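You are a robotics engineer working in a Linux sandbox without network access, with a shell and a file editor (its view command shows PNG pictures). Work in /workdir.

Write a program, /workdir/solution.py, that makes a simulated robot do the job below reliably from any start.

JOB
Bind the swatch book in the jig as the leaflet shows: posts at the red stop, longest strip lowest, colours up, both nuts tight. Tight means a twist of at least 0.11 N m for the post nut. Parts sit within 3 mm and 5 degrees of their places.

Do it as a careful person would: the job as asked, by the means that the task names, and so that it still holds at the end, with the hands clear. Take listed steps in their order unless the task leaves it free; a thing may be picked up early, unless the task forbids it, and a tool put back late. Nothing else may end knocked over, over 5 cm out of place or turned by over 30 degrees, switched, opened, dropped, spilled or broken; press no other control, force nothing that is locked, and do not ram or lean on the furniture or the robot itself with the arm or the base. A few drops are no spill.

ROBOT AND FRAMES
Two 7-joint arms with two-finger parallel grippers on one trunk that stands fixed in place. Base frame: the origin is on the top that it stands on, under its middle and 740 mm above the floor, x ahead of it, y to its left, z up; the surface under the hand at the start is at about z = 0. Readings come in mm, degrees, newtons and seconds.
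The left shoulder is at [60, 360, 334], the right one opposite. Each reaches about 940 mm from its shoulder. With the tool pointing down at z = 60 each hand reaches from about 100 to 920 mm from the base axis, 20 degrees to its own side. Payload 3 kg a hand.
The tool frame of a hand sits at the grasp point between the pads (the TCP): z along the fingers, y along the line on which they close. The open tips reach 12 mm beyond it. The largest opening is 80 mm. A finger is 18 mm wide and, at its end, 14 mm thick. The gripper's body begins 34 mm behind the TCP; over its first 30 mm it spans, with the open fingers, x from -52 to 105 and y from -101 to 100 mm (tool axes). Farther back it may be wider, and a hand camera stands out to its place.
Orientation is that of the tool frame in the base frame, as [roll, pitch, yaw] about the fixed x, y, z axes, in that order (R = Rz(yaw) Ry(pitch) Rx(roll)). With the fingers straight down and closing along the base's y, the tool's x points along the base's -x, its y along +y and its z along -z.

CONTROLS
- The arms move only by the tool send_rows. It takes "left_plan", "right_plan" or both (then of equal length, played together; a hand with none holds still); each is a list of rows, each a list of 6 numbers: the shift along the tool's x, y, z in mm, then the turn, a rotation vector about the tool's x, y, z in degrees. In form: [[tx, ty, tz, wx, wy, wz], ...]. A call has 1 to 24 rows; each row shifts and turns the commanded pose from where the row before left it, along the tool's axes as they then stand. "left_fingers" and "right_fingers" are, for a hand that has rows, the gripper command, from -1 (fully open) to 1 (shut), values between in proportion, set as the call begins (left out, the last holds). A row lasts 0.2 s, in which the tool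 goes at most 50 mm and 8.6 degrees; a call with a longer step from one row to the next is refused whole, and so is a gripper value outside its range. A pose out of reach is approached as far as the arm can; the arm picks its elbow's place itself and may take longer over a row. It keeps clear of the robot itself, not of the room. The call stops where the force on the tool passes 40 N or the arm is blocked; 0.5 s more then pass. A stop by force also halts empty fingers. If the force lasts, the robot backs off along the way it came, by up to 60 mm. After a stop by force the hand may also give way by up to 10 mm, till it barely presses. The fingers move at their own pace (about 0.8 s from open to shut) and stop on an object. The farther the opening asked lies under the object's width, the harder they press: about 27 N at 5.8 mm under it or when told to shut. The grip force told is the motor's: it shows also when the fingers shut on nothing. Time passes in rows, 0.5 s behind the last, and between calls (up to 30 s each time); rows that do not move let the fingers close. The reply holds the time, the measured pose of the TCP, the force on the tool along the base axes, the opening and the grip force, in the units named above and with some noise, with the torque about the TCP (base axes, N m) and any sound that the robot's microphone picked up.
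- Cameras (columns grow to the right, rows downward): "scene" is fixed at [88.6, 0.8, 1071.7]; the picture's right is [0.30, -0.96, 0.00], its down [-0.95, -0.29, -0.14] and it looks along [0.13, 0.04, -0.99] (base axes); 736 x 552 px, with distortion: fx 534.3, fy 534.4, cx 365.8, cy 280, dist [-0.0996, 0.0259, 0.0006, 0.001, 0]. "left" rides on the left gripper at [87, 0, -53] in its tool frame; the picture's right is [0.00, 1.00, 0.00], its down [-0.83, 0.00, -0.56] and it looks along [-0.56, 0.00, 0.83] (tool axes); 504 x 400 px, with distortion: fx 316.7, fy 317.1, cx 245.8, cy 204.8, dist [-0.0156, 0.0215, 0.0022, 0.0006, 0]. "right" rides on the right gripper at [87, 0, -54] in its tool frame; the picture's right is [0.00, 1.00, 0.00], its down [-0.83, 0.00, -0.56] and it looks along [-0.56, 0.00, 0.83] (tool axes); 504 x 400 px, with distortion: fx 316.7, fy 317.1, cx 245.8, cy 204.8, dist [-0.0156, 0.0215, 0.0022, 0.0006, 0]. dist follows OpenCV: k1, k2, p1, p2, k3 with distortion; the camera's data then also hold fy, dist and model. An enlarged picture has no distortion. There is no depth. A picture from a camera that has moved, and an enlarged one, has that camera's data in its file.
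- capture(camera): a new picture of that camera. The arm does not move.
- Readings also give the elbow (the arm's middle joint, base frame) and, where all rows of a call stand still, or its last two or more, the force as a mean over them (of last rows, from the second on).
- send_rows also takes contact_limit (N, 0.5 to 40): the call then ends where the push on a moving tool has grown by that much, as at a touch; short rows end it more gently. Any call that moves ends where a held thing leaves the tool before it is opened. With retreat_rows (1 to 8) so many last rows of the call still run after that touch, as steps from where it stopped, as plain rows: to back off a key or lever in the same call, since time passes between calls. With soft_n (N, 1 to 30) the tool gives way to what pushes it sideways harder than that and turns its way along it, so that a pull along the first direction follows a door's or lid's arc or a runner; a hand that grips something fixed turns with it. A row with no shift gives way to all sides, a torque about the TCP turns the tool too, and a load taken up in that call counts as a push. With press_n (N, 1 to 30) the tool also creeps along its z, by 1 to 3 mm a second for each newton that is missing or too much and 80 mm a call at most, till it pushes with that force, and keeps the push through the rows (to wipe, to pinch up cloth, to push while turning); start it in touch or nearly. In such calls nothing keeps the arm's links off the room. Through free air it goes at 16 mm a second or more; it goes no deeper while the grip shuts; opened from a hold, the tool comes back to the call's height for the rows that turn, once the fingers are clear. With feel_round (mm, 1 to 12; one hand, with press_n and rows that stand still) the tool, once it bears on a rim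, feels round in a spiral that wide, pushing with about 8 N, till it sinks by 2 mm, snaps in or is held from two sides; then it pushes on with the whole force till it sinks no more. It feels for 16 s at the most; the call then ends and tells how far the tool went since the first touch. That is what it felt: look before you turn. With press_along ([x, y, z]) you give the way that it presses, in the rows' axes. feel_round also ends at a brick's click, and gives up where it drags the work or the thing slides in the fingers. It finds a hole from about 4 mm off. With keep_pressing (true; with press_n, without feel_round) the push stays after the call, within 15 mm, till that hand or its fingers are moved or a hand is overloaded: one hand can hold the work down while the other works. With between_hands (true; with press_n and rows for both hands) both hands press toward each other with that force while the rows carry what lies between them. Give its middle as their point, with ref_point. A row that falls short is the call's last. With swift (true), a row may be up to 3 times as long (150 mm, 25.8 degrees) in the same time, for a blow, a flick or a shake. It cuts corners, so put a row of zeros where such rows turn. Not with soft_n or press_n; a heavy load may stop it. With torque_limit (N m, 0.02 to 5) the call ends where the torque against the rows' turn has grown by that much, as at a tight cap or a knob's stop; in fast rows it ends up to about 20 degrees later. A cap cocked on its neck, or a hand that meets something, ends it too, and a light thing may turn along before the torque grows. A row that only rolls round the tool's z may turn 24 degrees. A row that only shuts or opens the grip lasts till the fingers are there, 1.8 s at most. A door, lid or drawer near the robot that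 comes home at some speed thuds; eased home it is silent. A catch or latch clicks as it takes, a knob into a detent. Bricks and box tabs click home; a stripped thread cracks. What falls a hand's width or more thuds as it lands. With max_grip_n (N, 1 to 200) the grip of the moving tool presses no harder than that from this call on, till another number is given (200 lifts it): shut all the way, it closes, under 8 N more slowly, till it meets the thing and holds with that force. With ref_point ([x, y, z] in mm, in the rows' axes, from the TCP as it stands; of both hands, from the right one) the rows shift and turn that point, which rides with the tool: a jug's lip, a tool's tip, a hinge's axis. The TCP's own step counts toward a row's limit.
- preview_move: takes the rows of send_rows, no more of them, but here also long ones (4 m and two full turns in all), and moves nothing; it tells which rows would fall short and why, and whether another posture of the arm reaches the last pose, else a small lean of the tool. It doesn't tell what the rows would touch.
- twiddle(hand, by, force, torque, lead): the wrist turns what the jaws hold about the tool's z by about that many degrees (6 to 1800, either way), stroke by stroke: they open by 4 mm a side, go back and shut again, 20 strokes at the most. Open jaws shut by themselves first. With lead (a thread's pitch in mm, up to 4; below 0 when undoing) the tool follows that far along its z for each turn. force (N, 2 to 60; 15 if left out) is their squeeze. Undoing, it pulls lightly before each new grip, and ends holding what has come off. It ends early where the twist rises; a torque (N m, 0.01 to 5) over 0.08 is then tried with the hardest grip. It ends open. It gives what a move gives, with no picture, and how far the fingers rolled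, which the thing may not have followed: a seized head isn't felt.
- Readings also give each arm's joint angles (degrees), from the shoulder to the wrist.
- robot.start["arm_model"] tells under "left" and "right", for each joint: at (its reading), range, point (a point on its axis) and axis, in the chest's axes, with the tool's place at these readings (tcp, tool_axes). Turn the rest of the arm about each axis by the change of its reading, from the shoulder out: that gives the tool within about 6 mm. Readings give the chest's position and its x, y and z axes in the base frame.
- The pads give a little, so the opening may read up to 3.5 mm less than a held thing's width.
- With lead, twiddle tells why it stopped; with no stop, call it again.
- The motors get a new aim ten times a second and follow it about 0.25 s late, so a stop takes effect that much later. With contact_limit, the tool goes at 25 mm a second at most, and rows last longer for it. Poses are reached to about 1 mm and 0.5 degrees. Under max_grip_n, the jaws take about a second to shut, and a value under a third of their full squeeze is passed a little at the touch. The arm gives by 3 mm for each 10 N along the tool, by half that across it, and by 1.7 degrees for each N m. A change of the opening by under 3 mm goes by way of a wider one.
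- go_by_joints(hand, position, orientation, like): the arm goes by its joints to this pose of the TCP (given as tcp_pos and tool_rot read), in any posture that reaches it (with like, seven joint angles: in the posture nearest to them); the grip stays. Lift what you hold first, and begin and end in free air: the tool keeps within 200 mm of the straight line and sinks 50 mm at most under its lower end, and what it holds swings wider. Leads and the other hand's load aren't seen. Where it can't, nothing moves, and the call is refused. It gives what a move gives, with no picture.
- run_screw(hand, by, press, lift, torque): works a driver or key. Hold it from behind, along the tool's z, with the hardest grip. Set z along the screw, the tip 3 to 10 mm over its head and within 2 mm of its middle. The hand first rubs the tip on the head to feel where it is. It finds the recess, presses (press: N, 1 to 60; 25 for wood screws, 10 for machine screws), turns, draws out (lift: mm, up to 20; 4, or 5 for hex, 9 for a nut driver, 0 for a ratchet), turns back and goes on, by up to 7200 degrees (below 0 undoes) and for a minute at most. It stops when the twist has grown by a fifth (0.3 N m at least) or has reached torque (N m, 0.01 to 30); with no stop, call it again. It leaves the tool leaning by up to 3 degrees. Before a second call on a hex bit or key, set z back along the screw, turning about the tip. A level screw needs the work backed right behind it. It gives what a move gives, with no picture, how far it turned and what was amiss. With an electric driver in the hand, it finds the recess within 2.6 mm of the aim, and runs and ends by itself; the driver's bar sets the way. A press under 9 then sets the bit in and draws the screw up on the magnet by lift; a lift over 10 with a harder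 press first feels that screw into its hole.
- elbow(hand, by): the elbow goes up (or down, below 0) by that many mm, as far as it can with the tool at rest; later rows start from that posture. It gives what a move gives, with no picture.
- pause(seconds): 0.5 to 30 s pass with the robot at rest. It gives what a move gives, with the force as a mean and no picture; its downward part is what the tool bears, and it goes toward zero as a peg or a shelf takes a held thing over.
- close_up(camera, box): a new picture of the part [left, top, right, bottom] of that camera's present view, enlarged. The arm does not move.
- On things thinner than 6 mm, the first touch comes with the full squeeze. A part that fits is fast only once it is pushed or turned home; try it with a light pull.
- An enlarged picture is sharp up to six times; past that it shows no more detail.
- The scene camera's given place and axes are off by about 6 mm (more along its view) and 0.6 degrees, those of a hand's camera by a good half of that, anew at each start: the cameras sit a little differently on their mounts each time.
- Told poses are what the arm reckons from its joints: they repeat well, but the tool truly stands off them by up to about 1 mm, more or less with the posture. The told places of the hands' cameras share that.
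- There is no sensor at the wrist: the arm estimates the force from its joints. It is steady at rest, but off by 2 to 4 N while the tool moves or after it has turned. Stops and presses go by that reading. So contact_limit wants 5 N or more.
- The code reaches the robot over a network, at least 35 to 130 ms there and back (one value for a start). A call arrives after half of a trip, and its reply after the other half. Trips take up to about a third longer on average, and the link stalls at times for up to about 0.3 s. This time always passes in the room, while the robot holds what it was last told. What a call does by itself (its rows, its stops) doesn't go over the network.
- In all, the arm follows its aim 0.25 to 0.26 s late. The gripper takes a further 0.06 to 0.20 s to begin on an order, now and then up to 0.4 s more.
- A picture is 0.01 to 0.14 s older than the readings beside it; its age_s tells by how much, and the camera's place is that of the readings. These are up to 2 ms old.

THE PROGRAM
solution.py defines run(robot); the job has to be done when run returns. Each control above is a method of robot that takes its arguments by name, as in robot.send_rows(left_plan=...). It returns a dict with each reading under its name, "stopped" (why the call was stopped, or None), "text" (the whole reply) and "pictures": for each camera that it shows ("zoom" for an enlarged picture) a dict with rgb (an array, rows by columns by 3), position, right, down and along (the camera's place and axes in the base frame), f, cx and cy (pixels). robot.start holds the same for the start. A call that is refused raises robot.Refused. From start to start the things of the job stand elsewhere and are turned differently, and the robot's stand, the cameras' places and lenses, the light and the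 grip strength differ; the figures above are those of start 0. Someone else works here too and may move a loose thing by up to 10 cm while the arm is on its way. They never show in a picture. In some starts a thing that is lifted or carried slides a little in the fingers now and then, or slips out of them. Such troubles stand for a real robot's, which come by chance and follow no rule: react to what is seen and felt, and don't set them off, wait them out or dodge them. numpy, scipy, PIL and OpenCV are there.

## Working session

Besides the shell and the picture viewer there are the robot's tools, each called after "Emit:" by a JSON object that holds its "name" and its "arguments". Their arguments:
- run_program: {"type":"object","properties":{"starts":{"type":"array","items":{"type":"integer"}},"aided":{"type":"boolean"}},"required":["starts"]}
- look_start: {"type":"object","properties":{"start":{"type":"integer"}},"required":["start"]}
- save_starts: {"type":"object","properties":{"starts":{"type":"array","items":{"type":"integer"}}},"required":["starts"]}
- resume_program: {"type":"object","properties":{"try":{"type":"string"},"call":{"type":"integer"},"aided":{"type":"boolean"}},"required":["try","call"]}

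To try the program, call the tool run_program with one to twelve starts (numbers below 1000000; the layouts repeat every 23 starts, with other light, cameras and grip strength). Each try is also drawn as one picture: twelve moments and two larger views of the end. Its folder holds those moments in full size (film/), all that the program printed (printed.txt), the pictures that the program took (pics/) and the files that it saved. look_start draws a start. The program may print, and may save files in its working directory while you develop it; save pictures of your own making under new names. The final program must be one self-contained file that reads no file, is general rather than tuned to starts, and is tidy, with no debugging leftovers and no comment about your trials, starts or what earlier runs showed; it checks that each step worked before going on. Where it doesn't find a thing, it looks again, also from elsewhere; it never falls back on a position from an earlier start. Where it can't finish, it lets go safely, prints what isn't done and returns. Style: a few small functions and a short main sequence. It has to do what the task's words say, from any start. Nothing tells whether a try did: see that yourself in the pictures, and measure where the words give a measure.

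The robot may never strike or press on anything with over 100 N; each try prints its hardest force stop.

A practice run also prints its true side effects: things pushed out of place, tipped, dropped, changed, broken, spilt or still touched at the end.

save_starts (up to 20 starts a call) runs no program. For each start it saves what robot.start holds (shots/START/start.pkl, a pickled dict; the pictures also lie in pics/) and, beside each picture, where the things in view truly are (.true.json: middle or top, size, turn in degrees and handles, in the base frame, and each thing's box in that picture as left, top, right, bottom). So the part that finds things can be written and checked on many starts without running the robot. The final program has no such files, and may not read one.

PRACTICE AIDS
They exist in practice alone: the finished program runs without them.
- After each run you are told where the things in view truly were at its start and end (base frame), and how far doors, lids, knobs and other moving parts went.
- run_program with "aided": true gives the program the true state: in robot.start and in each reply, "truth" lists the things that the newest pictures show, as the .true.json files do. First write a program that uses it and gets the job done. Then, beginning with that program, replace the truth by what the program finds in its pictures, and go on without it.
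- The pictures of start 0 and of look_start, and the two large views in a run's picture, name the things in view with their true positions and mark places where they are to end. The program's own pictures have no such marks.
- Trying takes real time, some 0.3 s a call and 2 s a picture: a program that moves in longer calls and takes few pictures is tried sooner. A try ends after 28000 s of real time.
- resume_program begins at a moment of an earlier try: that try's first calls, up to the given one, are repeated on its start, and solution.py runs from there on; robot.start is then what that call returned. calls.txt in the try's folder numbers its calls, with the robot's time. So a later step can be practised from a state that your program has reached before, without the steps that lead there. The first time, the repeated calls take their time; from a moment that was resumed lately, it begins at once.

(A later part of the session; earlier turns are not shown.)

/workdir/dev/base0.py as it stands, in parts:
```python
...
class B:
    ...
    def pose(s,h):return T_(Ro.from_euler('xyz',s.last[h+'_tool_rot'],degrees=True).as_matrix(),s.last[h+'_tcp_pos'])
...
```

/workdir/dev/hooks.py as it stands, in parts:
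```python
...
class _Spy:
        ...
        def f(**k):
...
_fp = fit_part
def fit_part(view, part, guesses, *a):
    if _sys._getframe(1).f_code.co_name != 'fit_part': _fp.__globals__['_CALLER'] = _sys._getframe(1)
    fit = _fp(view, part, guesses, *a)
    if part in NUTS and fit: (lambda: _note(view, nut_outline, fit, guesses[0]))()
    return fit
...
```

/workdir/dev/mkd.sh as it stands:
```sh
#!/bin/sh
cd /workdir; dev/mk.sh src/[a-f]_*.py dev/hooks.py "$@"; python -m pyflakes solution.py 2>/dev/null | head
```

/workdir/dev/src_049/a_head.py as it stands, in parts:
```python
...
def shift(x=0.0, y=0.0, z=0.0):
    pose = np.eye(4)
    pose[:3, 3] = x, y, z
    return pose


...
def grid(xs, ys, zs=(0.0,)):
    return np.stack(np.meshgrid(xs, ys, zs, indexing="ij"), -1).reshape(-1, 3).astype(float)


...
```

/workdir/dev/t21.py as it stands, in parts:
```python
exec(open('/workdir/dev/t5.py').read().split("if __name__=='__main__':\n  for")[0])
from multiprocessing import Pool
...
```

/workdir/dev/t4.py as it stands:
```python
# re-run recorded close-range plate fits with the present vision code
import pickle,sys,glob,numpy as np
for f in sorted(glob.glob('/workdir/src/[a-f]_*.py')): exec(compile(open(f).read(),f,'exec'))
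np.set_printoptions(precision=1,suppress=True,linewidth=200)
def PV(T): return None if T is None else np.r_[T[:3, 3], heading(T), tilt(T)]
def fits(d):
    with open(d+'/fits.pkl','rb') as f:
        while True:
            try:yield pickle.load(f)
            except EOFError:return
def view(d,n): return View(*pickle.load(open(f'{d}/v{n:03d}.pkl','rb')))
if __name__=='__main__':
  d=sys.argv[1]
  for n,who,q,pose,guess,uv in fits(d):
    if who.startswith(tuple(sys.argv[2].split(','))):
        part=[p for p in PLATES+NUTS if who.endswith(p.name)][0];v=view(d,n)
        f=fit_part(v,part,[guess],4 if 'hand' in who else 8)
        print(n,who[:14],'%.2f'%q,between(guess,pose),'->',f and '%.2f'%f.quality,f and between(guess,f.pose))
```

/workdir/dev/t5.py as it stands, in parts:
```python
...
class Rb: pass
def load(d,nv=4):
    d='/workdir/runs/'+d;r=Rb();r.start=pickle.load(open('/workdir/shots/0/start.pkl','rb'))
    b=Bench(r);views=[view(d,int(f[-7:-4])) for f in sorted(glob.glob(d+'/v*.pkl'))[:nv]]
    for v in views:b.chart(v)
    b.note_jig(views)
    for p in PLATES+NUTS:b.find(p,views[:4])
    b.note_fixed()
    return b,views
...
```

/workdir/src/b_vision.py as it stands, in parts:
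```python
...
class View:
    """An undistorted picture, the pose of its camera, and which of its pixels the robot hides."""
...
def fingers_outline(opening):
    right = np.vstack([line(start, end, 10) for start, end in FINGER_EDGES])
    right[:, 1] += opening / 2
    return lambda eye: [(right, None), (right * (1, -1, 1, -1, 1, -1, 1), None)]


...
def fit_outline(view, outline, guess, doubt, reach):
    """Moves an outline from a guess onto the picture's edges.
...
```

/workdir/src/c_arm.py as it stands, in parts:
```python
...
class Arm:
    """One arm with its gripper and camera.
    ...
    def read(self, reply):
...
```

```bash
cd /workdir && python - <<'E'
p='dev/hooks.py'; s=open(p).read()
s=s.replace("def fit_part(view, part, guesses, *a):","def fit_part(view, part, guesses, *a, **k):").replace("fit = _fp(view, part, guesses, *a)","fit = _fp(view, part, guesses, *a, **k)")
open(p,'w').write(s)
E
cat dev/lg.sh; dev/lg.sh 049_start44 0 24 230
```

```text
#!/bin/bash
# lg.sh rundir from to [width] [exclude-regex]: log lines by call number, compacted
awk -v a=$2 -v b=$3 '{n=substr($1,2)+0; if(n>=a&&n<=b)print}' /workdir/runs/$1/log.txt | grep -vE "${5:-ease<}" | sed -E "s/^\[([0-9]+) [0-9]+s\]/\1/; s/the commanded pose now lies[^\"']*//; s/the force on the tool changed by as much as was asked/LIMIT/; s/, / /g; s/ +/ /g; s/\[ /[/g; s/<bind//; s/'s line as far along as the tool got//; s/(right|left) hand out of reach approached as far as the arm can/SHORT/; s/(<[a-z_]+)(<[a-z_]+)+/\1/; s/'contact_limit': /cl/; s/'stops so far[^']*'//; s/ F \[[^]]*\]//; s/go_by_joints it found no way there; nothing moved/gj noway/" | cut -c1-${4:-220}
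0 ===== back cover
1 glide<travel r [240.6 -671.2 300.2] [180.0 0.2 119.9] w 80.0 q [-18 -41 -40 153 -28 63 23] 
2 glide<travel r [240.2 -672.2 300.2] [180.0 0.2 119.9] w 80.0 q [-18 -40 -40 153 -28 63 23] 
3 glide<travel l [360.1 640.8 440.4] [-180.0 -26.8 -179.9] w 80.0 q [-78 -17 38 116 -8 98 -43] 
4 FIT calibrate view 4 [2.55 6.49 1.04 0.07 0.06] q 0.48 moved [-4.65 12.51 0.97 -0.06 0.01 0.07]
5 glide<travel l [359.9 330.1 439.3] [-179.9 -27.0 -180.0] w 80.0 q [-59 -46 46 127 19 113 -27] 
6 FIT calibrate view 6 [-2.81 2.85 3.36 -0.13 0.15] q 0.48 moved [-10. 8.87 3.3 0.15 0.01 -0.13]
7 glide<travel l [239.8 671.9 301.2] [179.9 0.0 -120.1] w 80.0 q [-93 -37 32 154 22 61 -18] 
8 glide<travel r [347.0 -50.3 429.1] [179.6 -24.4 174.3] w 80.0 q [32 -14 6 119 18 93 41] 
9 glide<travel r [358.2 19.0 442.6] [179.8 -27.3 -179.9] w 80.0 q [34 -2 9 104 19 98 43] 
10 FIT calibrate view 10 [0.48 4.77 -2.59 -0.05 0.07] q 0.82 moved [-6.72 10.78 -2.66 0.07 0.02 -0.05]
11 glide<travel r [361.5 -288.6 439.4] [180.0 -26.8 179.9] w 80.0 q [22 -28 -10 128 2 106 15] 
12 FIT find_jig view 4 [278.59 400.87 -0. 89.95 0. ] q 0.71 moved [-1.63 -1.09 -0. 0. -0. -0.05]
12 FIT find_jig view 6 [278.62 394.36 -0.04 90.06 0. ] q 0.52 moved [1.86 -1.12 -0.04 -0. -0. 0.06]
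12 FIT find_jig view 10 [271.76 383.63 0.02 -89.74 0. ] q 0.74 moved [-3.63 -0.74 0.02 -0. -0. 0.26]
13 glide<travel r [241.3 -672.6 300.3] [179.9 -0.2 120.1] w 80.0 q [-18 -40 -40 153 -28 63 23] 
14 glide<travel l [326.5 384.0 139.3] [180.0 -27.1 179.8] w 80.0 q [-64 -22 65 160 20 59 -20] 
15 FIT calibrate view 15 [-3.34 -4.44 3.73 -0.02 0.04] q 0.37 moved [-10.54 1.57 3.67 -0.02 0.03 -0.02]
15 FIT find_jig view 15 [273.75 391.5 -0.05 90.23 0. ] q 0.43 moved [-1. 1.25 -0.05 0. -0. 0.23]
15 FIT find_part back cover view 4 [399.34 451.94 5.15 65.3 0.6 ] q 0.89 moved [0.23 -1.91 -3.85 -0.06 -0.59 -0.7 ]
15 FIT find_part back cover view 4 [398.78 453.03 8.17 65.49 1.12] q 0.88 moved [1. -0.95 -0.83 0.01 -1.12 -0.51]
15 FIT find_part back cover view 6 [398.09 449.31 11.54 65.07 1.6 ] q 0.93 moved [1.89 0.19 2.54 -0.61 1.48 -0.94]
15 FIT find_part back cover view 6 [398.35 449.59 9.77 65.11 1.09] q 0.94 moved [2.25 0.07 0.77 -0.56 0.94 -0.89]
15 FIT find_part purple strip view 6 [362.49 34.77 5.41 178.81 7.03] q 1.00 moved [2.49 -2.73 -3.59 10.88 -1.38 178.52]
15 FIT find_part purple strip view 6 [361.72 36.09 7.67 -179.04 4.37] q 0.73 moved [1.72 -1.41 -1.33 -5.96 -3.34 -178.98]
15 FIT find_part purple strip view 10 [355.17 30.56 8.34 179.85 6.81] q 1.00 moved [2.67 0.56 -0.66 6.43 8.52 179.34]
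15 FIT find_part purple strip view 10 [354.46 30.54 8.58 179.57 1.77] q 0.84 moved [1.96 0.54 -0.42 2.52 1.17 179.53]
15 FIT find_part purple strip view 12 [357.35 31.73 7.23 179.1 4.65] q 0.99 moved [-2.16 -1.97 -1.77 1.88 -4.26 5.04]
15 FIT find_part purple strip view 12 [356.52 30.72 8.67 176.14 0.38] q 0.90 moved [-1.43 -0.87 -0.33 0.35 -0.14 2.14]
15 FIT find_part blue strip view 4 [208.05 786.49 5.1 -179.5 8.56] q 1.00 moved [-1.78 1.69 -3.9 -11.48 6.23 174.28]
15 FIT find_part blue strip view 4 [190.9 784.54 8.4 4.06 6.24] q 0.55 moved [3.59 1.68 -0.6 -6.14 1.15 -1.99]
15 FIT find_part teal strip view 4 [249.6 625.43 4.45 -179.53 10.21] q 1.00 moved [-0.4 0.43 -4.55 15.89 1.8 -178.92]
15 FIT find_part teal strip view 6 [251.63 621.39 7.87 -178.98 8.68] q 0.87 moved [-0.72 1.48 -1.13 -13.01 2.65 174.63]
15 FIT find_part teal strip view 6 [252.06 621.06 8.77 -173.24 0.74] q 0.66 moved [-0.33 1.1 -0.23 0.07 -1.16 -179.24]
15 FIT find_part green strip view 4 [277.3 696.55 5.67 179.88 2.99] q 0.99 moved [-0.2 1.55 -3.33 -1.64 4.4 179.84]
15 FIT find_part green strip view 4 [277.49 696.18 8.28 180. 0.6 ] q 0.95 moved [-0.01 1.18 -0.72 -0.84 0.44 180. ]
15 FIT find_part green strip view 6 [277.22 694.24 4.75 179.5 1.85] q 1.00 moved [-0.28 4.24 -4.25 -1.8 2.26 179.49]
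15 FIT find_part green strip view 6 [277.57 691.37 8.62 179.76 0.94] q 0.94 moved [0.07 1.37 -0.38 -1.27 0.75 179.76]
15 FIT find_part yellow strip view 6 [278.08 173.06 4.32 -179.56 1.81] q 1.00 moved [0.58 -1.94 -4.68 2.34 1.59 -179.55]
15 FIT find_part yellow strip view 6 [278.33 174.25 7.91 -179.73 1.16] q 0.96 moved [0.83 -0.75 -1.09 1.69 -0.67 -179.72]
15 FIT find_part yellow strip view 10 [270.96 174.12 12.53 179.85 2.61] q 1.00 moved [0.96 -0.88 3.53 0.36 4.08 179.8 ]
15 FIT find_part yellow strip view 10 [270.72 174.63 9.83 179.86 1.2 ] q 1.00 moved [0.72 -0.37 0.83 0.42 1.84 179.85]
15 FIT find_part orange strip view 6 [278.34 99.33 4.73 -179.48 1.72] q 1.00 moved [-1.66 -3.17 -4.27 2.41 -1.2 -179.45]
15 FIT find_part orange strip view 6 [278.68 101.05 8.59 -179.84 1.64] q 0.98 moved [-1.32 -1.45 -0.41 1.06 -2.34 -179.81]
15 FIT find_part orange strip view 6 [252.89 101.11 8.7 0.11 1.52] q 0.85 moved [-4.61 -1.39 -0.3 1.48 -0.33 0.1 ]
15 FIT find_part orange strip view 6 [253.3 101.47 9.36 -0.04 1.05] q 0.85 moved [-4.2 -1.03 0.36 1.05 -0.05 -0.04]
15 FIT find_part orange strip view 6 [303.71 100.19 8.21 -0.31 2.12] q 0.57 moved [1.21 0.19 -0.79 2.12 0.14 -0.31]
15 FIT find_part orange strip view 10 [270.64 99.21 11.01 -179.87 3.68] q 1.00 moved [0.64 1.71 2.01 -1.73 -5.5 -179.81]
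15 FIT find_part orange strip view 10 [270.47 99.16 9.64 179.95 1.18] q 1.00 moved [0.47 1.66 0.64 0.66 1.73 179.93]
15 FIT find_part orange strip view 10 [244.31 99.41 10.12 -0.13 2.95] q 0.86 moved [-3.19 1.91 1.12 -2.89 0.55 -0.14]
15 FIT find_part orange strip view 10 [244.47 99.42 9.26 -0.19 0.75] q 0.86 moved [-3.03 1.92 0.26 -0.74 0.12 -0.19]
15 FIT find_part orange strip view 12 [272.83 100.73 10.46 179.85 1.79] q 1.00 moved [0.33 0.73 1.46 -0.23 -2.8 179.83]
15 FIT find_part orange strip view 12 [272.8 101.08 9.69 179.88 0.74] q 1.00 moved [0.3 1.08 0.69 -0. -1.16 179.87]
15 FIT find_part orange strip view 12 [246.76 101.07 10.96 -0.06 5.34] q 0.83 moved [-3.24 3.57 1.96 5.34 -0.01 -0.06]
15 FIT find_part orange strip view 12 [246.96 100.48 10.48 -0.02 0.53] q 0.83 moved [-3.04 2.98 1.48 0.53 -0.03 -0.02]
15 FIT find_part red strip view 4 [197.77 525.54 4.77 -148.37 4.63] q 1.00 moved [-2.91 -0.58 -4.23 7. 1.76 -178.27]
15 FIT find_part red strip view 4 [199.39 526.79 8.26 -148.76 2.01] q 0.84 moved [-0.88 -0.31 -0.74 2.83 1.35 -178.74]
15 FIT find_part red strip view 6 [197.57 517.33 1.41 -149.3 1.58] q 0.90 moved [-0.94 3.24 -7.59 2.29 -0.94 -179.28]
15 FIT find_part red strip view 6 [200.03 515.38 8.59 -148.9 2.77] q 0.76 moved [0.22 0.31 -0.41 0.74 -4.26 -178.84]
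15 FIT find_part front cover view 4 [278.53 251.54 8.23 -179.32 6.3 ] q 1.00 moved [-1.47 -5.96 -0.77 2.39 -9.55 -178.97]
15 FIT find_part front cover view 4 [278.66 255.14 9.73 179.96 0.48] q 0.69 moved [-1.34 -2.36 0.73 -0.35 -0.67 179.96]
15 FIT find_part front cover view 6 [278.17 247.94 5.67 -179.71 3.42] q 1.00 moved [0.67 -2.06 -3.33 1.51 5.15 -179.66]
15 FIT find_part front cover view 6 [278.27 248.56 8.44 -179.81 0.64] q 0.98 moved [0.77 -1.44 -0.56 0.82 0.59 -179.81]
15 FIT find_part front cover view 10 [271.12 249.67 11.98 179.93 1.86] q 1.00 moved [-1.38 -0.33 2.98 0.63 2.86 179.9 ]
15 FIT find_part front cover view 10 [270.98 250.27 9.43 179.83 0.11] q 1.00 moved [-1.52 0.27 0.43 0.15 0.06 179.83]
15 FIT fit_part view 4 [368.05 245.4 0.05 0. 0. ] q 1.00 moved [0.55 -4.6 0.05 0. 0. 0. ]
15 FIT fit_part view 6 [449.64 137.71 -0.07 -0. 0.02] q 0.90 moved [-2.86 2.71 -0.07 -0.01 -0.01 -0. ]
15 FIT fit_part view 6 [367.82 239.88 -0.03 0. 0.01] q 0.98 moved [0.32 2.38 -0.03 -0.01 -0. 0. ]
15 FIT fit_part view 6 [228.95 176.04 11.55 -85.08 90. ] q 0.65 moved [1.45 16.04 11.55 65.65 71.54 -65.65]
15 FIT fit_part view 6 [229.03 175.57 11.62 84.25 90. ] q 0.68 moved [1.53 -16.93 11.62 -65.03 71.9 65.03]
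15 FIT fit_part view 6 [337.98 189.55 11.62 -178.84 90. ] q 0.53 moved [7.98 -2.95 11.62 126.7 1.29 -126.69]
15 FIT fit_part view 6 [314.86 162.39 11.56 -0.15 90. ] q 0.55 moved [-15.14 4.89 11.56 0.12 90. -0.12]
15 FIT fit_part view 10 [445.79 132.31 -0.01 0. 0. ] q 0.73 moved [-1.71 -0.19 -0.01 -0. 0. 0. ]
15 FIT fit_part view 10 [362.51 236.72 -0.02 -0. 0. ] q 0.82 moved [0.01 -3.28 -0.02 0. 0. -0. ]
15 FIT fit_part view 10 [568.21 -294.65 11.53 -117.91 90. ] q 0.53 moved [3.21 12.85 11.53 89.28 53.74 -89.28]
15 FIT fit_part view 12 [448.25 131.17 0.04 -0. 0. ] q 0.97 moved [0.75 3.67 0.04 -0. -0. -0. ]
15 FIT fit_part view 12 [548.84 -482.07 11.53 103.33 90. ] q 0.67 moved [1.34 -12.07 11.53 -78.98 62.45 78.98]
15 FIT fit_part view 12 [217.79 -98.11 11.63 -83.27 89.99] q 0.55 moved [0.29 9.39 11.63 64.29 72.33 -64.3 ]
15 FIT fit_part view 12 [457.32 -99.7 11.62 -97.46 90. ] q 0.57 moved [-2.68 12.8 11.62 74.74 65.59 -74.74]
15 FIT fit_part view 12 [570.19 -245.63 11.56 -114.91 90. ] q 0.70 moved [2.69 9.37 11.56 87.19 55.64 -87.19]
15 FIT fit_part view 12 [550.3 -336.64 11.57 89.26 90. ] q 0.55 moved [-2.2 -9.14 11.57 -68.74 69.63 68.74]
15 FIT fit_part view 4 [368.05 245.4 0.05 0. 0. ] q 1.00 moved [0.55 -4.6 0.05 0. 0. 0. ]
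15 FIT fit_part view 6 [449.64 137.71 -0.07 -0. 0.02] q 0.90 moved [-2.86 2.71 -0.07 -0.01 -0.01 -0. ]
15 FIT fit_part view 6 [367.82 239.88 -0.03 0. 0.01] q 0.98 moved [0.32 2.38 -0.03 -0.01 -0. 0. ]
15 FIT fit_part view 6 [228.95 176.04 11.55 -85.08 90. ] q 0.65 moved [1.45 16.04 11.55 65.65 71.54 -65.65]
15 FIT fit_part view 6 [229.03 175.57 11.62 84.25 90. ] q 0.68 moved [1.53 -16.93 11.62 -65.03 71.9 65.03]
15 FIT fit_part view 6 [337.98 189.55 11.62 -178.84 90. ] q 0.53 moved [7.98 -2.95 11.62 126.7 1.29 -126.69]
15 FIT fit_part view 6 [314.86 162.39 11.56 -0.15 90. ] q 0.55 moved [-15.14 4.89 11.56 0.12 90. -0.12]
15 FIT fit_part view 10 [445.79 132.31 -0.01 0. 0. ] q 0.73 moved [-1.71 -0.19 -0.01 -0. 0. 0. ]
15 FIT fit_part view 10 [362.51 236.72 -0.02 -0. 0. ] q 0.82 moved [0.01 -3.28 -0.02 0. 0. -0. ]
15 FIT fit_part view 10 [568.21 -294.65 11.53 -117.91 90. ] q 0.53 moved [3.21 12.85 11.53 89.28 53.74 -89.28]
15 FIT fit_part view 12 [448.25 131.17 0.04 -0. 0. ] q 0.97 moved [0.75 3.67 0.04 -0. -0. -0. ]
15 FIT fit_part view 12 [548.84 -482.07 11.53 103.33 90. ] q 0.67 moved [1.34 -12.07 11.53 -78.98 62.45 78.98]
15 FIT fit_part view 12 [217.79 -98.11 11.63 -83.27 89.99] q 0.55 moved [0.29 9.39 11.63 64.29 72.33 -64.3 ]
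15 FIT fit_part view 12 [457.32 -99.7 11.62 -97.46 90. ] q 0.57 moved [-2.68 12.8 11.62 74.74 65.59 -74.74]
15 FIT fit_part view 12 [570.19 -245.63 11.56 -114.91 90. ] q 0.70 moved [2.69 9.37 11.56 87.19 55.64 -87.19]
15 FIT fit_part view 12 [550.3 -336.64 11.57 89.26 90. ] q 0.55 moved [-2.2 -9.14 11.57 -68.74 69.63 68.74]
15 >> choose back cover -> (1.7 left0 (42.0 -90 0 -10 58 -5))
16 lift<glide l [326.6 384.2 139.4] [180.0 -27.1 179.9] w 80.0 q [-64 -22 65 160 20 59 -20] 
17 swing<straighten l [326.9 384.2 139.2] [-179.8 -27.1 179.9] w 80.0 q [-37 -12 35 161 6 56 -9] 
18 swing<straighten l [326.3 384.6 139.7] [-179.9 -27.0 179.9] w 80.0 q [-8 -10 4 161 -1 56 -3] 
19 swing<straighten l [326.4 384.5 139.8] [-179.9 -27.0 179.9] w 80.0 q [-8 -10 4 161 -1 56 -3] 
20 glide<travel l [417.9 491.2 89.4] [-179.2 0.3 155.1] w 80.0 q [-16 5 -3 159 4 17 -48] 
21 FIT calibrate view 21 [-3.11 -6.44 3.32 -0.16 0.23] q 0.41 moved [-10.31 -0.43 3.25 0.23 -0.01 -0.16]
21 FIT sight back cover view 21 [400.13 447.51 6.25 65.06 1.43] q 0.78 moved [-1.07 -2.46 -3.57 -0.84 -0.67 -0.07]
21 FIT sight back cover view 21 [399.99 447.57 6.51 64.98 1.32] q 0.80 moved [-1.09 -2.31 -3.3 -0.71 -0.57 -0.14]
21 >> choose back cover -> (1.2 left0 (42.0 -90 0 -10 58 -5))
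22 pick<fetch l [418.5 490.0 56.1] [-179.7 1.4 155.1] w 69.9 q [-18 12 -1 158 9 9 -52] 
23 FIT calibrate view 23 [-1.82 5.21 -3.07 0.01 0.04] q 0.38 moved [-9.02 11.23 -3.14 -0.02 0.03 0.01]
23 FIT sight back cover view 23 [400.36 447.9 6.44 64.91 1.2 ] q 0.81 moved [0.46 -0.2 -0.07 0.1 -0.1 -0.07]
23 FIT sight back cover view 23 [400.36 447.9 6.44 64.91 1.2 ] q 0.81 moved [0.46 -0.2 -0.07 0.11 -0.1 -0.07]
```

```bash
cd /workdir && cat dev/t5.py; cat dev/cal.py; cat dev/ov.py; ls runs/049_start44 | head -50; ls shots | wc -l
```

```text
# offline survey from a run's recorded views
import sys;sys.path.insert(0,'/workdir/dev')
exec(open('/workdir/dev/t4.py').read().split("if __name__")[0])
import re,os,time
class Rb: pass
def load(d,nv=4):
    d='/workdir/runs/'+d;r=Rb();r.start=pickle.load(open('/workdir/shots/0/start.pkl','rb'))
    b=Bench(r);views=[view(d,int(f[-7:-4])) for f in sorted(glob.glob(d+'/v*.pkl'))[:nv]]
    for v in views:b.chart(v)
    b.note_jig(views)
    for p in PLATES+NUTS:b.find(p,views[:4])
    b.note_fixed()
    return b,views
if __name__=='__main__':
  for d in sys.argv[1:]:
    b,views=load(d);lf=b.leaflets();lf=lf[lf[:,2]==0]
    print('==',d,PV(b.jig),'leaf',lf[::8,:2].astype(int).tolist())
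    for p in PLATES+NUTS:
        if p not in b.loose:print('  missing',p.name);continue
        t=time.time();c,a,g=choose(b,p,b.loose[p])
        tool=grasp(p,b.loose[p],g) if a else None
        print('  ',p.name[:6],PV(b.loose[p]).round().astype(int),round(c,1),a and a.side[0],g and tuple(g[:4]),a and set(a.postures(tool,raised(tool))),a and 'tilt %.0f'%tilt(tool))
        del b.loose[p];b.bound.append(p)
from geo import *
L=pickle.load(open('../runs/005_start0/log.pkl','rb'))
Y=[L[i] for i in (5,6,7,8,9,10,16)]
def strip(q,Ln=121):
    a=Ln/2+q[3];w=25+q[3]
    c=[(-a,-w,0),(a,-w,0),(a,w,0),(-a,w,0)]
    hole=lambda x:circ((-Ln/2+x,0,0),q[2],16)*[1,1,1,-1,-1,1]
    return np.vstack([seg(c[i],c[(i+1)%4],20) for i in range(4)]+[hole(q[0]),hole(q[1])])
def W(T,E):return np.c_[ap(T,E[:,:3]),E[:,3:]@T[:3,:3].T]
x=np.r_[np.zeros(6),270,-225,15,0,0,0,15,67,3.5,0,np.zeros(3*len(Y))]
for rng in (14,10,6,4,3,2,2):
    obs=[]
    for j,l in enumerate(Y):
        C=l['pose']@M0@X(x[:6]);C[:3,3]+=x[16+3*j:19+3*j];E=W(X(x[6:12]),strip(x[12:16]))
        u,n,ok=edges(l['pic'],C,E,rng)
        out=np.cross(E[:,3:],[0,0,1]);ok&=((C[:3,3]-E[:,:3])*out).sum(1)<0
        obs.append((u,n,ok))
    def res(x):
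        P=ap(X(x[6:12]),strip(x[12:16])[:,:3]);r=[]
        for j,(l,(u,n,ok)) in enumerate(zip(Y,obs)):
            C=l['pose']@M0@X(x[:6]);C[:3,3]+=x[16+3*j:19+3*j]
            r.append(((proj(l['pic'],C,P)-u)*n).sum(1)[ok])
        return np.r_[np.concatenate(r),x[16:]*(20 if rng>4 else 2),x[:6]*.1,x[15]*(20 if rng>4 else 0)]
    s=least_squares(res,x,loss='soft_l1',f_scale=rng/6);x=s.x
    print(rng,x[:16],np.median(abs(s.fun)))
print(x[16:].reshape(-1,3));print(V(M0@X(x[:6])))
np.save('mount0.npy',M0@X(x[:6]))
import sys;sys.path.insert(0,'..');from mont import mont
mont([draw(l['pic'],l['pose']@M0@X(x[:6]),ap(X(x[6:12]),strip(x[12:16])[:,:3]),1) for l in Y[:6]],'/tmp/a.png',3)
# usage: ov.py rundir cols scale view...
import sys,pickle,cv2,numpy as np
sys.path.insert(0,'/workdir');from mont import mont
d=sys.argv[1];F=[]
with open(d+'/fits.pkl','rb') as f:
    while True:
        try:F.append(pickle.load(f))
        except EOFError:break
s=float(sys.argv[3]);ims=[]
import glob
V=[int(f[-7:-4]) for f in glob.glob(d+'/v*.pkl')]
for n in map(int,sys.argv[4:]):
    n=min(V,key=lambda v:abs(v-n))
    p=pickle.load(open(f'{d}/v{n:03d}.pkl','rb'))[0]
    im=cv2.resize(p['rgb'],None,fx=s,fy=s,interpolation=cv2.INTER_CUBIC if s>1 else cv2.INTER_AREA)
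    for k,who,q,_,_,uv in F:
        if k==n:
            for u in np.clip(uv,-2000,2000):cv2.circle(im,tuple(np.round(((u+.5)*s-.5)*16).astype(int).tolist()),8,(0,255,255) if q>.58 else (255,0,255),-1,cv2.LINE_AA,4)
    cv2.putText(im,str(n),(5,18),0,.6,(255,255,0),2);ims.append(im)
mont(ims,'/tmp/a.png',int(sys.argv[2]))
calls.txt
film
film.png
fits.pkl
log.txt
pics
printed.txt
solution.py
v004.pkl
v006.pkl
v010.pkl
v012.pkl
v015.pkl
v021.pkl
v023.pkl
v033.pkl
v035.pkl
v045.pkl
v047.pkl
v049.pkl
v051.pkl
v053.pkl
v055.pkl
v057.pkl
v059.pkl
v061.pkl
v063.pkl
v065.pkl
v067.pkl
v075.pkl
v077.pkl
v079.pkl
v081.pkl
v083.pkl
v085.pkl
v087.pkl
v089.pkl
v091.pkl
v093.pkl
v095.pkl
v097.pkl
v099.pkl
v104.pkl
v107.pkl
v109.pkl
v116.pkl
v118.pkl
v120.pkl
v122.pkl
v125.pkl
12
```

```bash
cd /workdir && python dev/ov.py runs/049_start44 2 0.9 4 6 10 15 && cat runs/049_start44/printed.txt | head; cat dev/t4.py | head -30
```

```text
Stopped at: back cover (I could not bring it to its place). Not done: back cover, purple strip, blue strip, teal strip, green strip, yellow strip, orange strip, red strip, front cover, first nut, second nut, tightening the nuts.
# re-run recorded close-range plate fits with the present vision code
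import pickle,sys,glob,numpy as np
for f in sorted(glob.glob('/workdir/src/[a-f]_*.py')): exec(compile(open(f).read(),f,'exec'))
np.set_printoptions(precision=1,suppress=True,linewidth=200)
def PV(T): return None if T is None else np.r_[T[:3, 3], heading(T), tilt(T)]
def fits(d):
    with open(d+'/fits.pkl','rb') as f:
        while True:
            try:yield pickle.load(f)
            except EOFError:return
def view(d,n): return View(*pickle.load(open(f'{d}/v{n:03d}.pkl','rb')))
if __name__=='__main__':
  d=sys.argv[1]
  for n,who,q,pose,guess,uv in fits(d):
    if who.startswith(tuple(sys.argv[2].split(','))):
        part=[p for p in PLATES+NUTS if who.endswith(p.name)][0];v=view(d,n)
        f=fit_part(v,part,[guess],4 if 'hand' in who else 8)
        print(n,who[:14],'%.2f'%q,between(guess,pose),'->',f and '%.2f'%f.quality,f and between(guess,f.pose))
```

View /tmp/a.png

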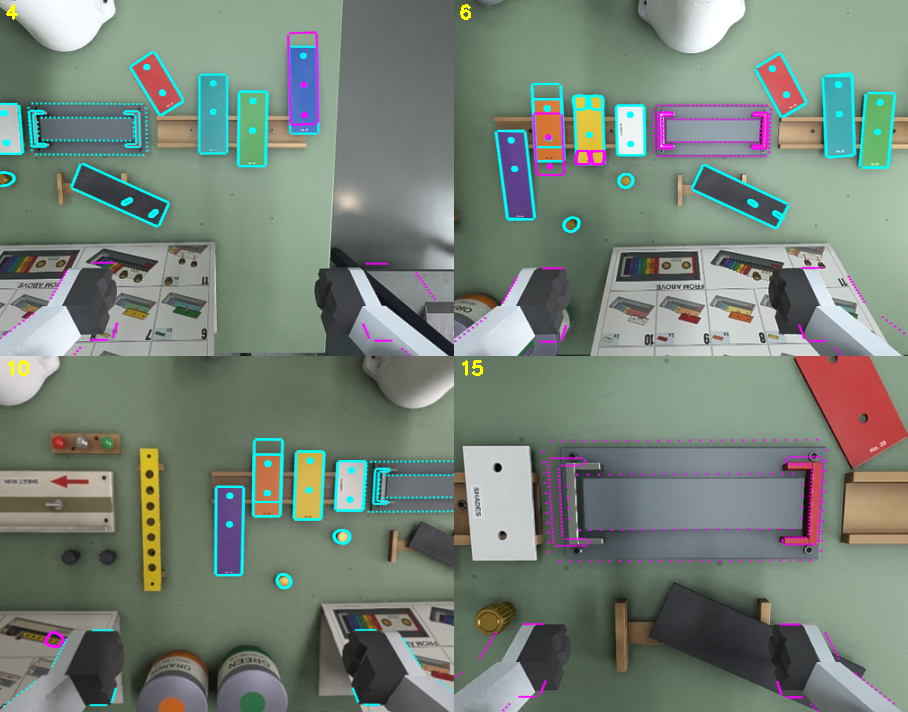

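```bash
cd /workdir && cat > dev/t30.py <<'E'
import sys;sys.path.insert(0,'/workdir/dev')
exec(open('/workdir/dev/t5.py').read().split("if __name__=='__main__':\n  for")[0])
import json
from multiprocessing import Pool
def one(d):
    out=[]
    L=open(d+'/log.txt').read()
    ns=[int(m) for m in re.findall(r'FIT calibrate view (\d+)',L)]
    return d,ns,re.findall(r'FIT calibrate view \d+ (\[.*?\]) q (\S+)',L)
for d in sorted(glob.glob('/workdir/runs/0[2-4]*')):
    if os.path.exists(d+'/log.txt') and d.split('/')[-1][:3] in ('022','033','035','044','049'):
        _,ns,r=one(d);print(d[-12:],len(ns),[(re.sub(r'\s+',' ',a),q) for a,q in r[:3]])
E
python dev/t30.py; ls runs/049_start44/pics | head; cat runs/049_start44/pics/$(ls runs/049_start44/pics | grep json | head -1)
```

```text
/022_start12 2 [('[-4.32 -4.84 5.06 -0.05 0.11]', '0.84'), ('[-2.3 0.23 -0.18 0.02 0.07]', '0.78')]
/022_start13 2 [('[ 2.82 0.56 -4.07 -0.16 0.17]', '0.91'), ('[ 1.42 -0.14 -3.94 -0.06 0.16]', '0.88')]
/022_start14 2 [('[-0.47 -5.42 -3.73 0.06 0.16]', '0.82'), ('[-0.17 -0.78 -0.38 0.05 0.11]', '0.78')]
/022_start15 2 [('[ 2.35 0.34 -2. 0.03 0.01]', '0.86'), ('[-0.3 1.42 1.18 -0.09 0.15]', '0.79')]
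/022_start16 5 [('[ 4.79 0.16 -4.97 0.11 0.22]', '0.59'), ('[ 4.5 -0.22 -4.77 0.09 0.19]', '0.58'), ('[ 0.79 1.31 5.46 -0.12 0.28]', '0.79')]
/022_start17 2 [('[-2.93 -4.41 3.93 0.1 0.16]', '0.77'), ('[ 0.68 1.23 -5.29 0.09 0.1 ]', '0.91')]
/033_start18 2 [('[-2.15 1.04 -0.08 -0.04 0.15]', '0.84'), ('[ 0.64 -0.24 2.22 0.03 0.06]', '0.80')]
/033_start19 2 [('[ 1.29 3.1 0.26 -0.12 0.18]', '0.95'), ('[3.47 2.62 7.39 0.12 0.14]', '0.93')]
/033_start35 2 [('[-0.04 0.14 5.78 0.01 0.09]', '0.82'), ('[ 4.03 1.64 -0.76 0.09 0.25]', '0.80')]
/033_start38 2 [('[-1.47 -2.23 0.9 0.02 0.02]', '0.81'), ('[-0.06 1.91 -1.47 -0.12 0.2 ]', '0.87')]
/033_start39 3 [('[-0.09 -4.67 0.66 0.15 0.28]', '0.64'), ('[-0.15 -4.77 0.97 0.11 0.24]', '0.87'), ('[-1.48 1.87 1.79 -0.06 0.2 ]', '0.72')]
/033_start40 2 [('[ 4.05 -1.08 -4.88 0.05 0.09]', '0.81'), ('[ 3.07 -0.18 3.53 -0.03 0.08]', '0.83')]
/035_start20 2 [('[4.34 0.37 1.18 0.01 0.05]', '0.93'), ('[ 1.15 -0.95 -6.88 -0.04 0.07]', '0.75')]
/035_start21 2 [('[-2.27 -1.65 -0.69 0.06 0.21]', '0.97'), ('[-4.05 1.46 2.57 -0.02 0.09]', '0.87')]
/035_start22 2 [('[ 0.96 -2.45 2.7 -0.02 0.08]', '0.91'), ('[ 3.81 3.7 -1.5 0.02 0.07]', '0.82')]
/035_start32 2 [('[ 4.73 0.53 -1.6 0.12 0.21]', '0.90'), ('[-0.83 -1.09 -0.96 0.08 0.15]', '0.88')]
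/035_start42 2 [('[-0.29 3.25 1.85 0.02 0.04]', '0.86'), ('[-0.97 1.03 7.1 0.22 0.34]', '0.97')]
/035_start61 2 [('[-0.55 -1.5 -1.06 0.1 0.15]', '0.94'), ('[-4.26 0.28 -1.21 -0.01 0.12]', '0.83')]
/044_start25 2 [('[ 0.3 -2.49 -3.51 -0.03 0.14]', '0.93'), ('[-2.92 -1.01 -0.31 -0.12 0.32]', '0.74')]
/044_start26 2 [('[ 2.57 -0.57 7.3 0.1 0.2 ]', '0.75'), ('[ 2.84 -1.82 -7.75 -0.1 0.1 ]', '0.85')]
/044_start27 2 [('[-3.27 0.3 3.95 0.14 0.31]', '0.81'), ('[-2.09 -2.95 1.15 0.04 0.18]', '0.87')]
/044_start31 2 [('[-1.11 -2.74 4.32 -0.07 0.13]', '0.89'), ('[ 2.8 -0.7 1.68 0.01 0.13]', '0.86')]
/044_start33 2 [('[ 1.33 1.5 -1.23 -0. 0.06]', '0.88'), ('[-3.15 3.27 0.96 -0.12 0.27]', '0.95')]
/044_start34 2 [('[ 0.6 1.35 0.19 -0.1 0.13]', '0.93'), ('[ 2.16 0.63 -2.04 0.04 0.06]', '0.90')]
/044_start46 2 [('[-6.16 -2. 2.06 0.08 0.2 ]', '0.86'), ('[ 1.11 3.4 2.4 -0.02 0.11]', '0.84')]
/044_start55 2 [('[ 1.07 2.37 -4.35 -0.07 0.09]', '0.91'), ('[ 0.35 -1.22 0.29 -0.03 0.09]', '0.95')]
/049_start28 2 [('[ 3.82 -1.59 -5.31 -0.36 0.46]', '0.81'), ('[-4.37 -0.87 8.96 -0.03 0.1 ]', '0.81')]
/049_start30 2 [('[ 0.83 1.48 -1.28 -0.03 0.09]', '0.71'), ('[ 0.24 0.45 -3.51 0.04 0.06]', '0.73')]
/049_start37 2 [('[-0.29 -1.37 3.71 0.18 0.22]', '0.88'), ('[ 2.66 2.17 -4.69 -0.01 0.04]', '0.80')]
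/049_start44 55 [('[2.55 6.49 1.04 0.07 0.06]', '0.48'), ('[-2.81 2.85 3.36 -0.13 0.15]', '0.48'), ('[ 0.48 4.77 -2.59 -0.05 0.07]', '0.82')]
/049_start47 4 [('[ 0.48 0.54 1.2 -0.12 0.11]', '0.89'), ('[ 4.19 2.39 -4.46 -0.09 0.18]', '0.52'), ('[ 0.55 0.18 -4.48 -0.03 0.06]', '0.55')]
/049_start52 3 [('[ 1.95 -0.25 1.94 0. 0.08]', '0.85'), ('[-1.87 -1.71 8.57 -0.17 0.25]', '0.45'), ('[-2.56 -2.12 -4.93 0.1 0.16]', '0.51')]
/049_start58 2 [('[-0.64 1.04 -3.47 0.02 0.07]', '0.79'), ('[-2.84 -3.37 -7.39 0.03 0.04]', '0.85')]
/049_start78 2 [('[ 0.12 4.47 3.1 -0.21 0.26]', '0.88'), ('[-1.44 -0.06 1.56 -0.03 0.11]', '0.83')]
000_left.json
000_left.png
000_right.json
000_right.png
000_scene.json
000_scene.png
006_zoom.json
006_zoom.png
008_zoom.json
008_zoom.png
{"position": [-14.6, 779.7, 344.2], "right": [-0.0021, 1.0, -0.0003], "down": [0.8266, 0.0019, 0.5627], "along": [0.5627, 0.001, -0.8266], "f": 316.7, "cx": 245.8, "cy": 204.8, "fy": 317.1, "dist": [-0.0156, 0.0215, 0.0022, 0.0006, 0], "model": "radial", "age_s": 0.05}
```

```bash
cd /workdir && cat > dev/t31.py <<'E'
import sys;sys.path.insert(0,'/workdir/dev')
exec(open('/workdir/dev/t5.py').read().split("if __name__=='__main__':\n  for")[0])
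import json
from multiprocessing import Pool
r=Rb();r.start=pickle.load(open('/workdir/shots/0/start.pkl','rb'))
A={s:Arm(r,s) for s in('left','right')}
def one(a):
    d,n,side=a
    pic=pickle.load(open(f'/workdir/runs/{d}/v{n:03d}.pkl','rb'))[0]
    m=A[side].mount
    v=View(pic,m,np.ones(3),[])
    t=time.time()
    fs=[(fit_outline(v,fingers_outline(80.0),shift(*m[:3,:3]@o),(4,4,4,.3,.3,.3),2),o) for o in grid(range(-9,10,3),range(-9,10,3),range(-16,17,4))]
    fs.sort(key=lambda f:-f[0].support)
    return a,time.time()-t,[(round(f.quality,2),(m[:3,:3].T@f.pose[:3,3]).round(1).tolist(),o.tolist()) for f,o in fs[:6]]
with Pool(6) as p:
    for x in p.map(one,[('049_start44',4,'left'),('049_start44',6,'left'),('049_start44',15,'left'),('049_start52',10,'right'),('049_start52',12,'right'),('049_start47',10,'right')]):print(x)
E
nproc; grep -n "calibrate view" runs/049_start52/log.txt runs/049_start47/log.txt | cut -c1-120; python dev/t31.py; grep -n "View(" src/*.py
```

```text
2
runs/049_start52/log.txt:5:[4 10s]   FIT calibrate view 4 [ 1.95 -0.25  1.94  0.    0.08] q 0.85 moved [-5.26  5.75  1.8
runs/049_start52/log.txt:10:[10 25s]   FIT calibrate view 10 [-1.87 -1.71  8.57 -0.17  0.25] q 0.45 moved [-9.09  4.28  
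runs/049_start52/log.txt:12:[12 30s]   FIT calibrate view 12 [-2.56 -2.12 -4.93  0.1   0.16] q 0.51 moved [-9.78  3.87 -
runs/049_start47/log.txt:4:[3 8s]   FIT calibrate view 3 [ 0.48  0.54  1.2  -0.12  0.11] q 0.89 moved [-6.74  6.54  1.12
runs/049_start47/log.txt:9:[9 24s]   FIT calibrate view 9 [ 4.19  2.39 -4.46 -0.09  0.18] q 0.52 moved [-3.02  8.39 -4.5
runs/049_start47/log.txt:11:[11 29s]   FIT calibrate view 11 [ 0.55  0.18 -4.48 -0.03  0.06] q 0.55 moved [-6.66  6.18 -
runs/049_start47/log.txt:16:[13 40s]   FIT calibrate view 13 [ 4.2   2.46 -7.2  -0.01  0.05] q 1.00 moved [-3.01  8.46 -
src/c_arm.py:38:        fit = best_fit(View(picture, self.mount, np.ones(3)), fingers_outline(self.opening), guesses,
src/c_arm.py:50:        return View(picture, self.pose @ self.mount, self.balance, finger_blocks(self.pose, self.opening) + feet)multiprocessing.pool.RemoteTraceback: 
"""
Traceback (most recent call last):
  File "/workdir/dev/t31.py", line 9, in one
    pic=pickle.load(open(f'/workdir/runs/{d}/v{n:03d}.pkl','rb'))[0]
                    ~~~~^^^^^^^^^^^^^^^^^^^^^^^^^^^^^^^^^^^^^^^^
FileNotFoundError: [Errno 2] No such file or directory: '/workdir/runs/049_start47/v010.pkl'
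"""

The above exception was the direct cause of the following exception:

Traceback (most recent call last):
  File "/workdir/dev/t31.py", line 17, in <module>
    for x in p.map(one,[('049_start44',4,'left'),('049_start44',6,'left'),('049_start44',15,'left'),('049_start52',10,'right'),('049_start52',12,'right'),('049_start47',10,'right')]):print(x)
             ~~~~~^^^^^^^^^^^^^^^^^^^^^^^^^^^^^^^^^^^^^^^^^^^^^^^^^^^^^^^^^^^^^^^^^^^^^^^^^^^^^^^^^^^^^^^^^^^^^^^^^^^^^^^^^^^^^^^^^^^^^^^^^^^^^^^^^^^^^^^^^^^^^^^^^^^^^^^^^^^^^^^^^^^^
FileNotFoundError: [Errno 2] No such file or directory: '/workdir/runs/049_start47/v010.pkl'
```

```bash
cd /workdir && sed -i "s/('049_start47',10,'right')/('049_start47',9,'right')/; s/Pool(6)/Pool(2)/" dev/t31.py && python dev/t31.py; python dev/ov.py runs/049_start52 2 0.9 10 12; cp /tmp/a.png /tmp/b.png
```

```text
(('049_start44', 4, 'left'), 8.779658794403076, [(np.float64(0.87), [-3.1, 2.3, 6.7], [-3.0, 0.0, 4.0]), (np.float64(0.87), [-3.1, 2.3, 6.7], [-3.0, 3.0, 8.0]), (np.float64(0.86), [-3.1, 2.3, 6.7], [-3.0, 3.0, 4.0]), (np.float64(0.85), [-3.1, 2.3, 6.7], [-3.0, 3.0, 12.0]), (np.float64(0.59), [9.1, -3.8, -16.3], [9.0, -3.0, -16.0]), (np.float64(0.51), [-10.6, -3.1, -15.1], [-9.0, -3.0, -16.0])])
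(('049_start44', 6, 'left'), 6.96896767616272, [(np.float64(0.84), [-3.1, 2.3, 6.9], [-3.0, 0.0, 4.0]), (np.float64(0.84), [-3.1, 2.3, 6.9], [-3.0, 3.0, 4.0]), (np.float64(0.84), [-3.1, 2.3, 6.9], [-3.0, 3.0, 12.0]), (np.float64(0.84), [-3.1, 2.3, 6.9], [-3.0, 3.0, 8.0]), (np.float64(0.63), [-0.8, 6.4, -17.2], [0.0, 6.0, -16.0]), (np.float64(0.62), [1.9, 8.1, -13.1], [3.0, 6.0, -16.0])])
(('049_start44', 15, 'left'), 7.023426532745361, [(np.float64(0.9), [-3.1, 2.3, 6.9], [-3.0, 3.0, 4.0]), (np.float64(0.89), [-3.1, 2.3, 6.9], [-3.0, 0.0, 4.0]), (np.float64(0.89), [-3.1, 2.3, 6.9], [-3.0, 3.0, 8.0]), (np.float64(0.88), [-3.1, 2.3, 6.9], [-3.0, 0.0, 8.0]), (np.float64(0.88), [-3.1, 2.3, 6.9], [-3.0, 3.0, 12.0]), (np.float64(0.87), [-3.4, 2.1, 6.4], [-6.0, 0.0, 4.0])])
(('049_start52', 10, 'right'), 5.555887699127197, [(np.float64(0.92), [-1.9, -3.4, 9.0], [-3.0, -3.0, 12.0]), (np.float64(0.92), [-1.9, -3.4, 9.0], [-3.0, -3.0, 8.0]), (np.float64(0.92), [-1.9, -3.4, 9.0], [0.0, -3.0, 8.0]), (np.float64(0.92), [-1.9, -3.4, 9.0], [-3.0, -3.0, 4.0]), (np.float64(0.92), [-1.9, -3.4, 9.0], [0.0, -3.0, 12.0]), (np.float64(0.91), [-1.9, -3.4, 8.9], [0.0, -3.0, 4.0])])
(('049_start52', 12, 'right'), 6.9631993770599365, [(np.float64(0.93), [-1.9, -3.4, 8.9], [-3.0, -3.0, 4.0]), (np.float64(0.93), [-1.9, -3.4, 8.9], [-3.0, -3.0, 8.0]), (np.float64(0.93), [-1.8, -3.4, 8.9], [0.0, -3.0, 4.0]), (np.float64(0.93), [-1.9, -3.4, 9.0], [-3.0, -3.0, 12.0]), (np.float64(0.93), [-1.8, -3.4, 9.0], [0.0, -3.0, 8.0]), (np.float64(0.68), [-4.5, -1.6, 13.9], [-6.0, -3.0, 16.0])])
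(('049_start47', 9, 'right'), 5.922816276550293, [(np.float64(0.92), [2.0, 0.1, -8.2], [3.0, 0.0, -4.0]), (np.float64(0.91), [2.0, 0.1, -8.2], [3.0, 0.0, -8.0]), (np.float64(0.89), [2.0, 0.1, -8.2], [3.0, 0.0, -12.0]), (np.float64(0.68), [1.2, -0.5, -9.5], [0.0, 0.0, -8.0]), (np.float64(0.66), [-2.7, -2.4, -15.4], [-3.0, -3.0, -16.0]), (np.float64(0.64), [0.3, -0.8, -10.8], [0.0, 0.0, -12.0])])
```

View /tmp/b.png

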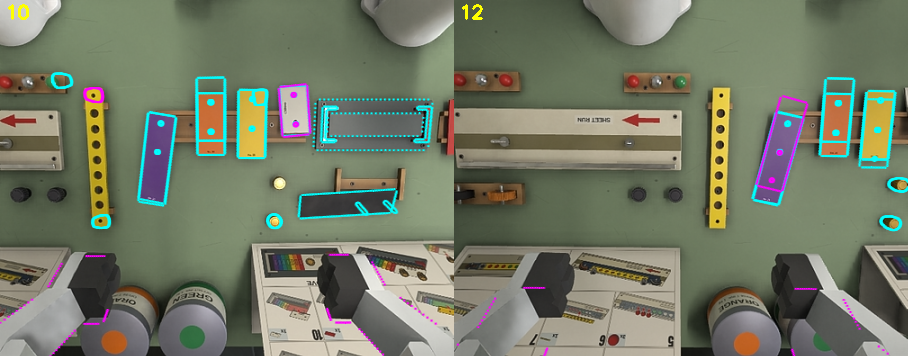

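Emit:
{"name": "save_starts", "arguments": {"starts": [44,52,47,30,16,39]}}

```text
shots/44: start.pkl, pics/000_scene.true.json, pics/000_right.true.json, pics/000_left.true.json
shots/52: start.pkl, pics/000_scene.true.json, pics/000_right.true.json, pics/000_left.true.json
shots/47: start.pkl, pics/000_scene.true.json, pics/000_right.true.json, pics/000_left.true.json
shots/30: start.pkl, pics/000_scene.true.json, pics/000_right.true.json, pics/000_left.true.json
shots/16: start.pkl, pics/000_scene.true.json, pics/000_right.true.json, pics/000_left.true.json
shots/39: start.pkl, pics/000_scene.true.json, pics/000_right.true.json, pics/000_left.true.json
```

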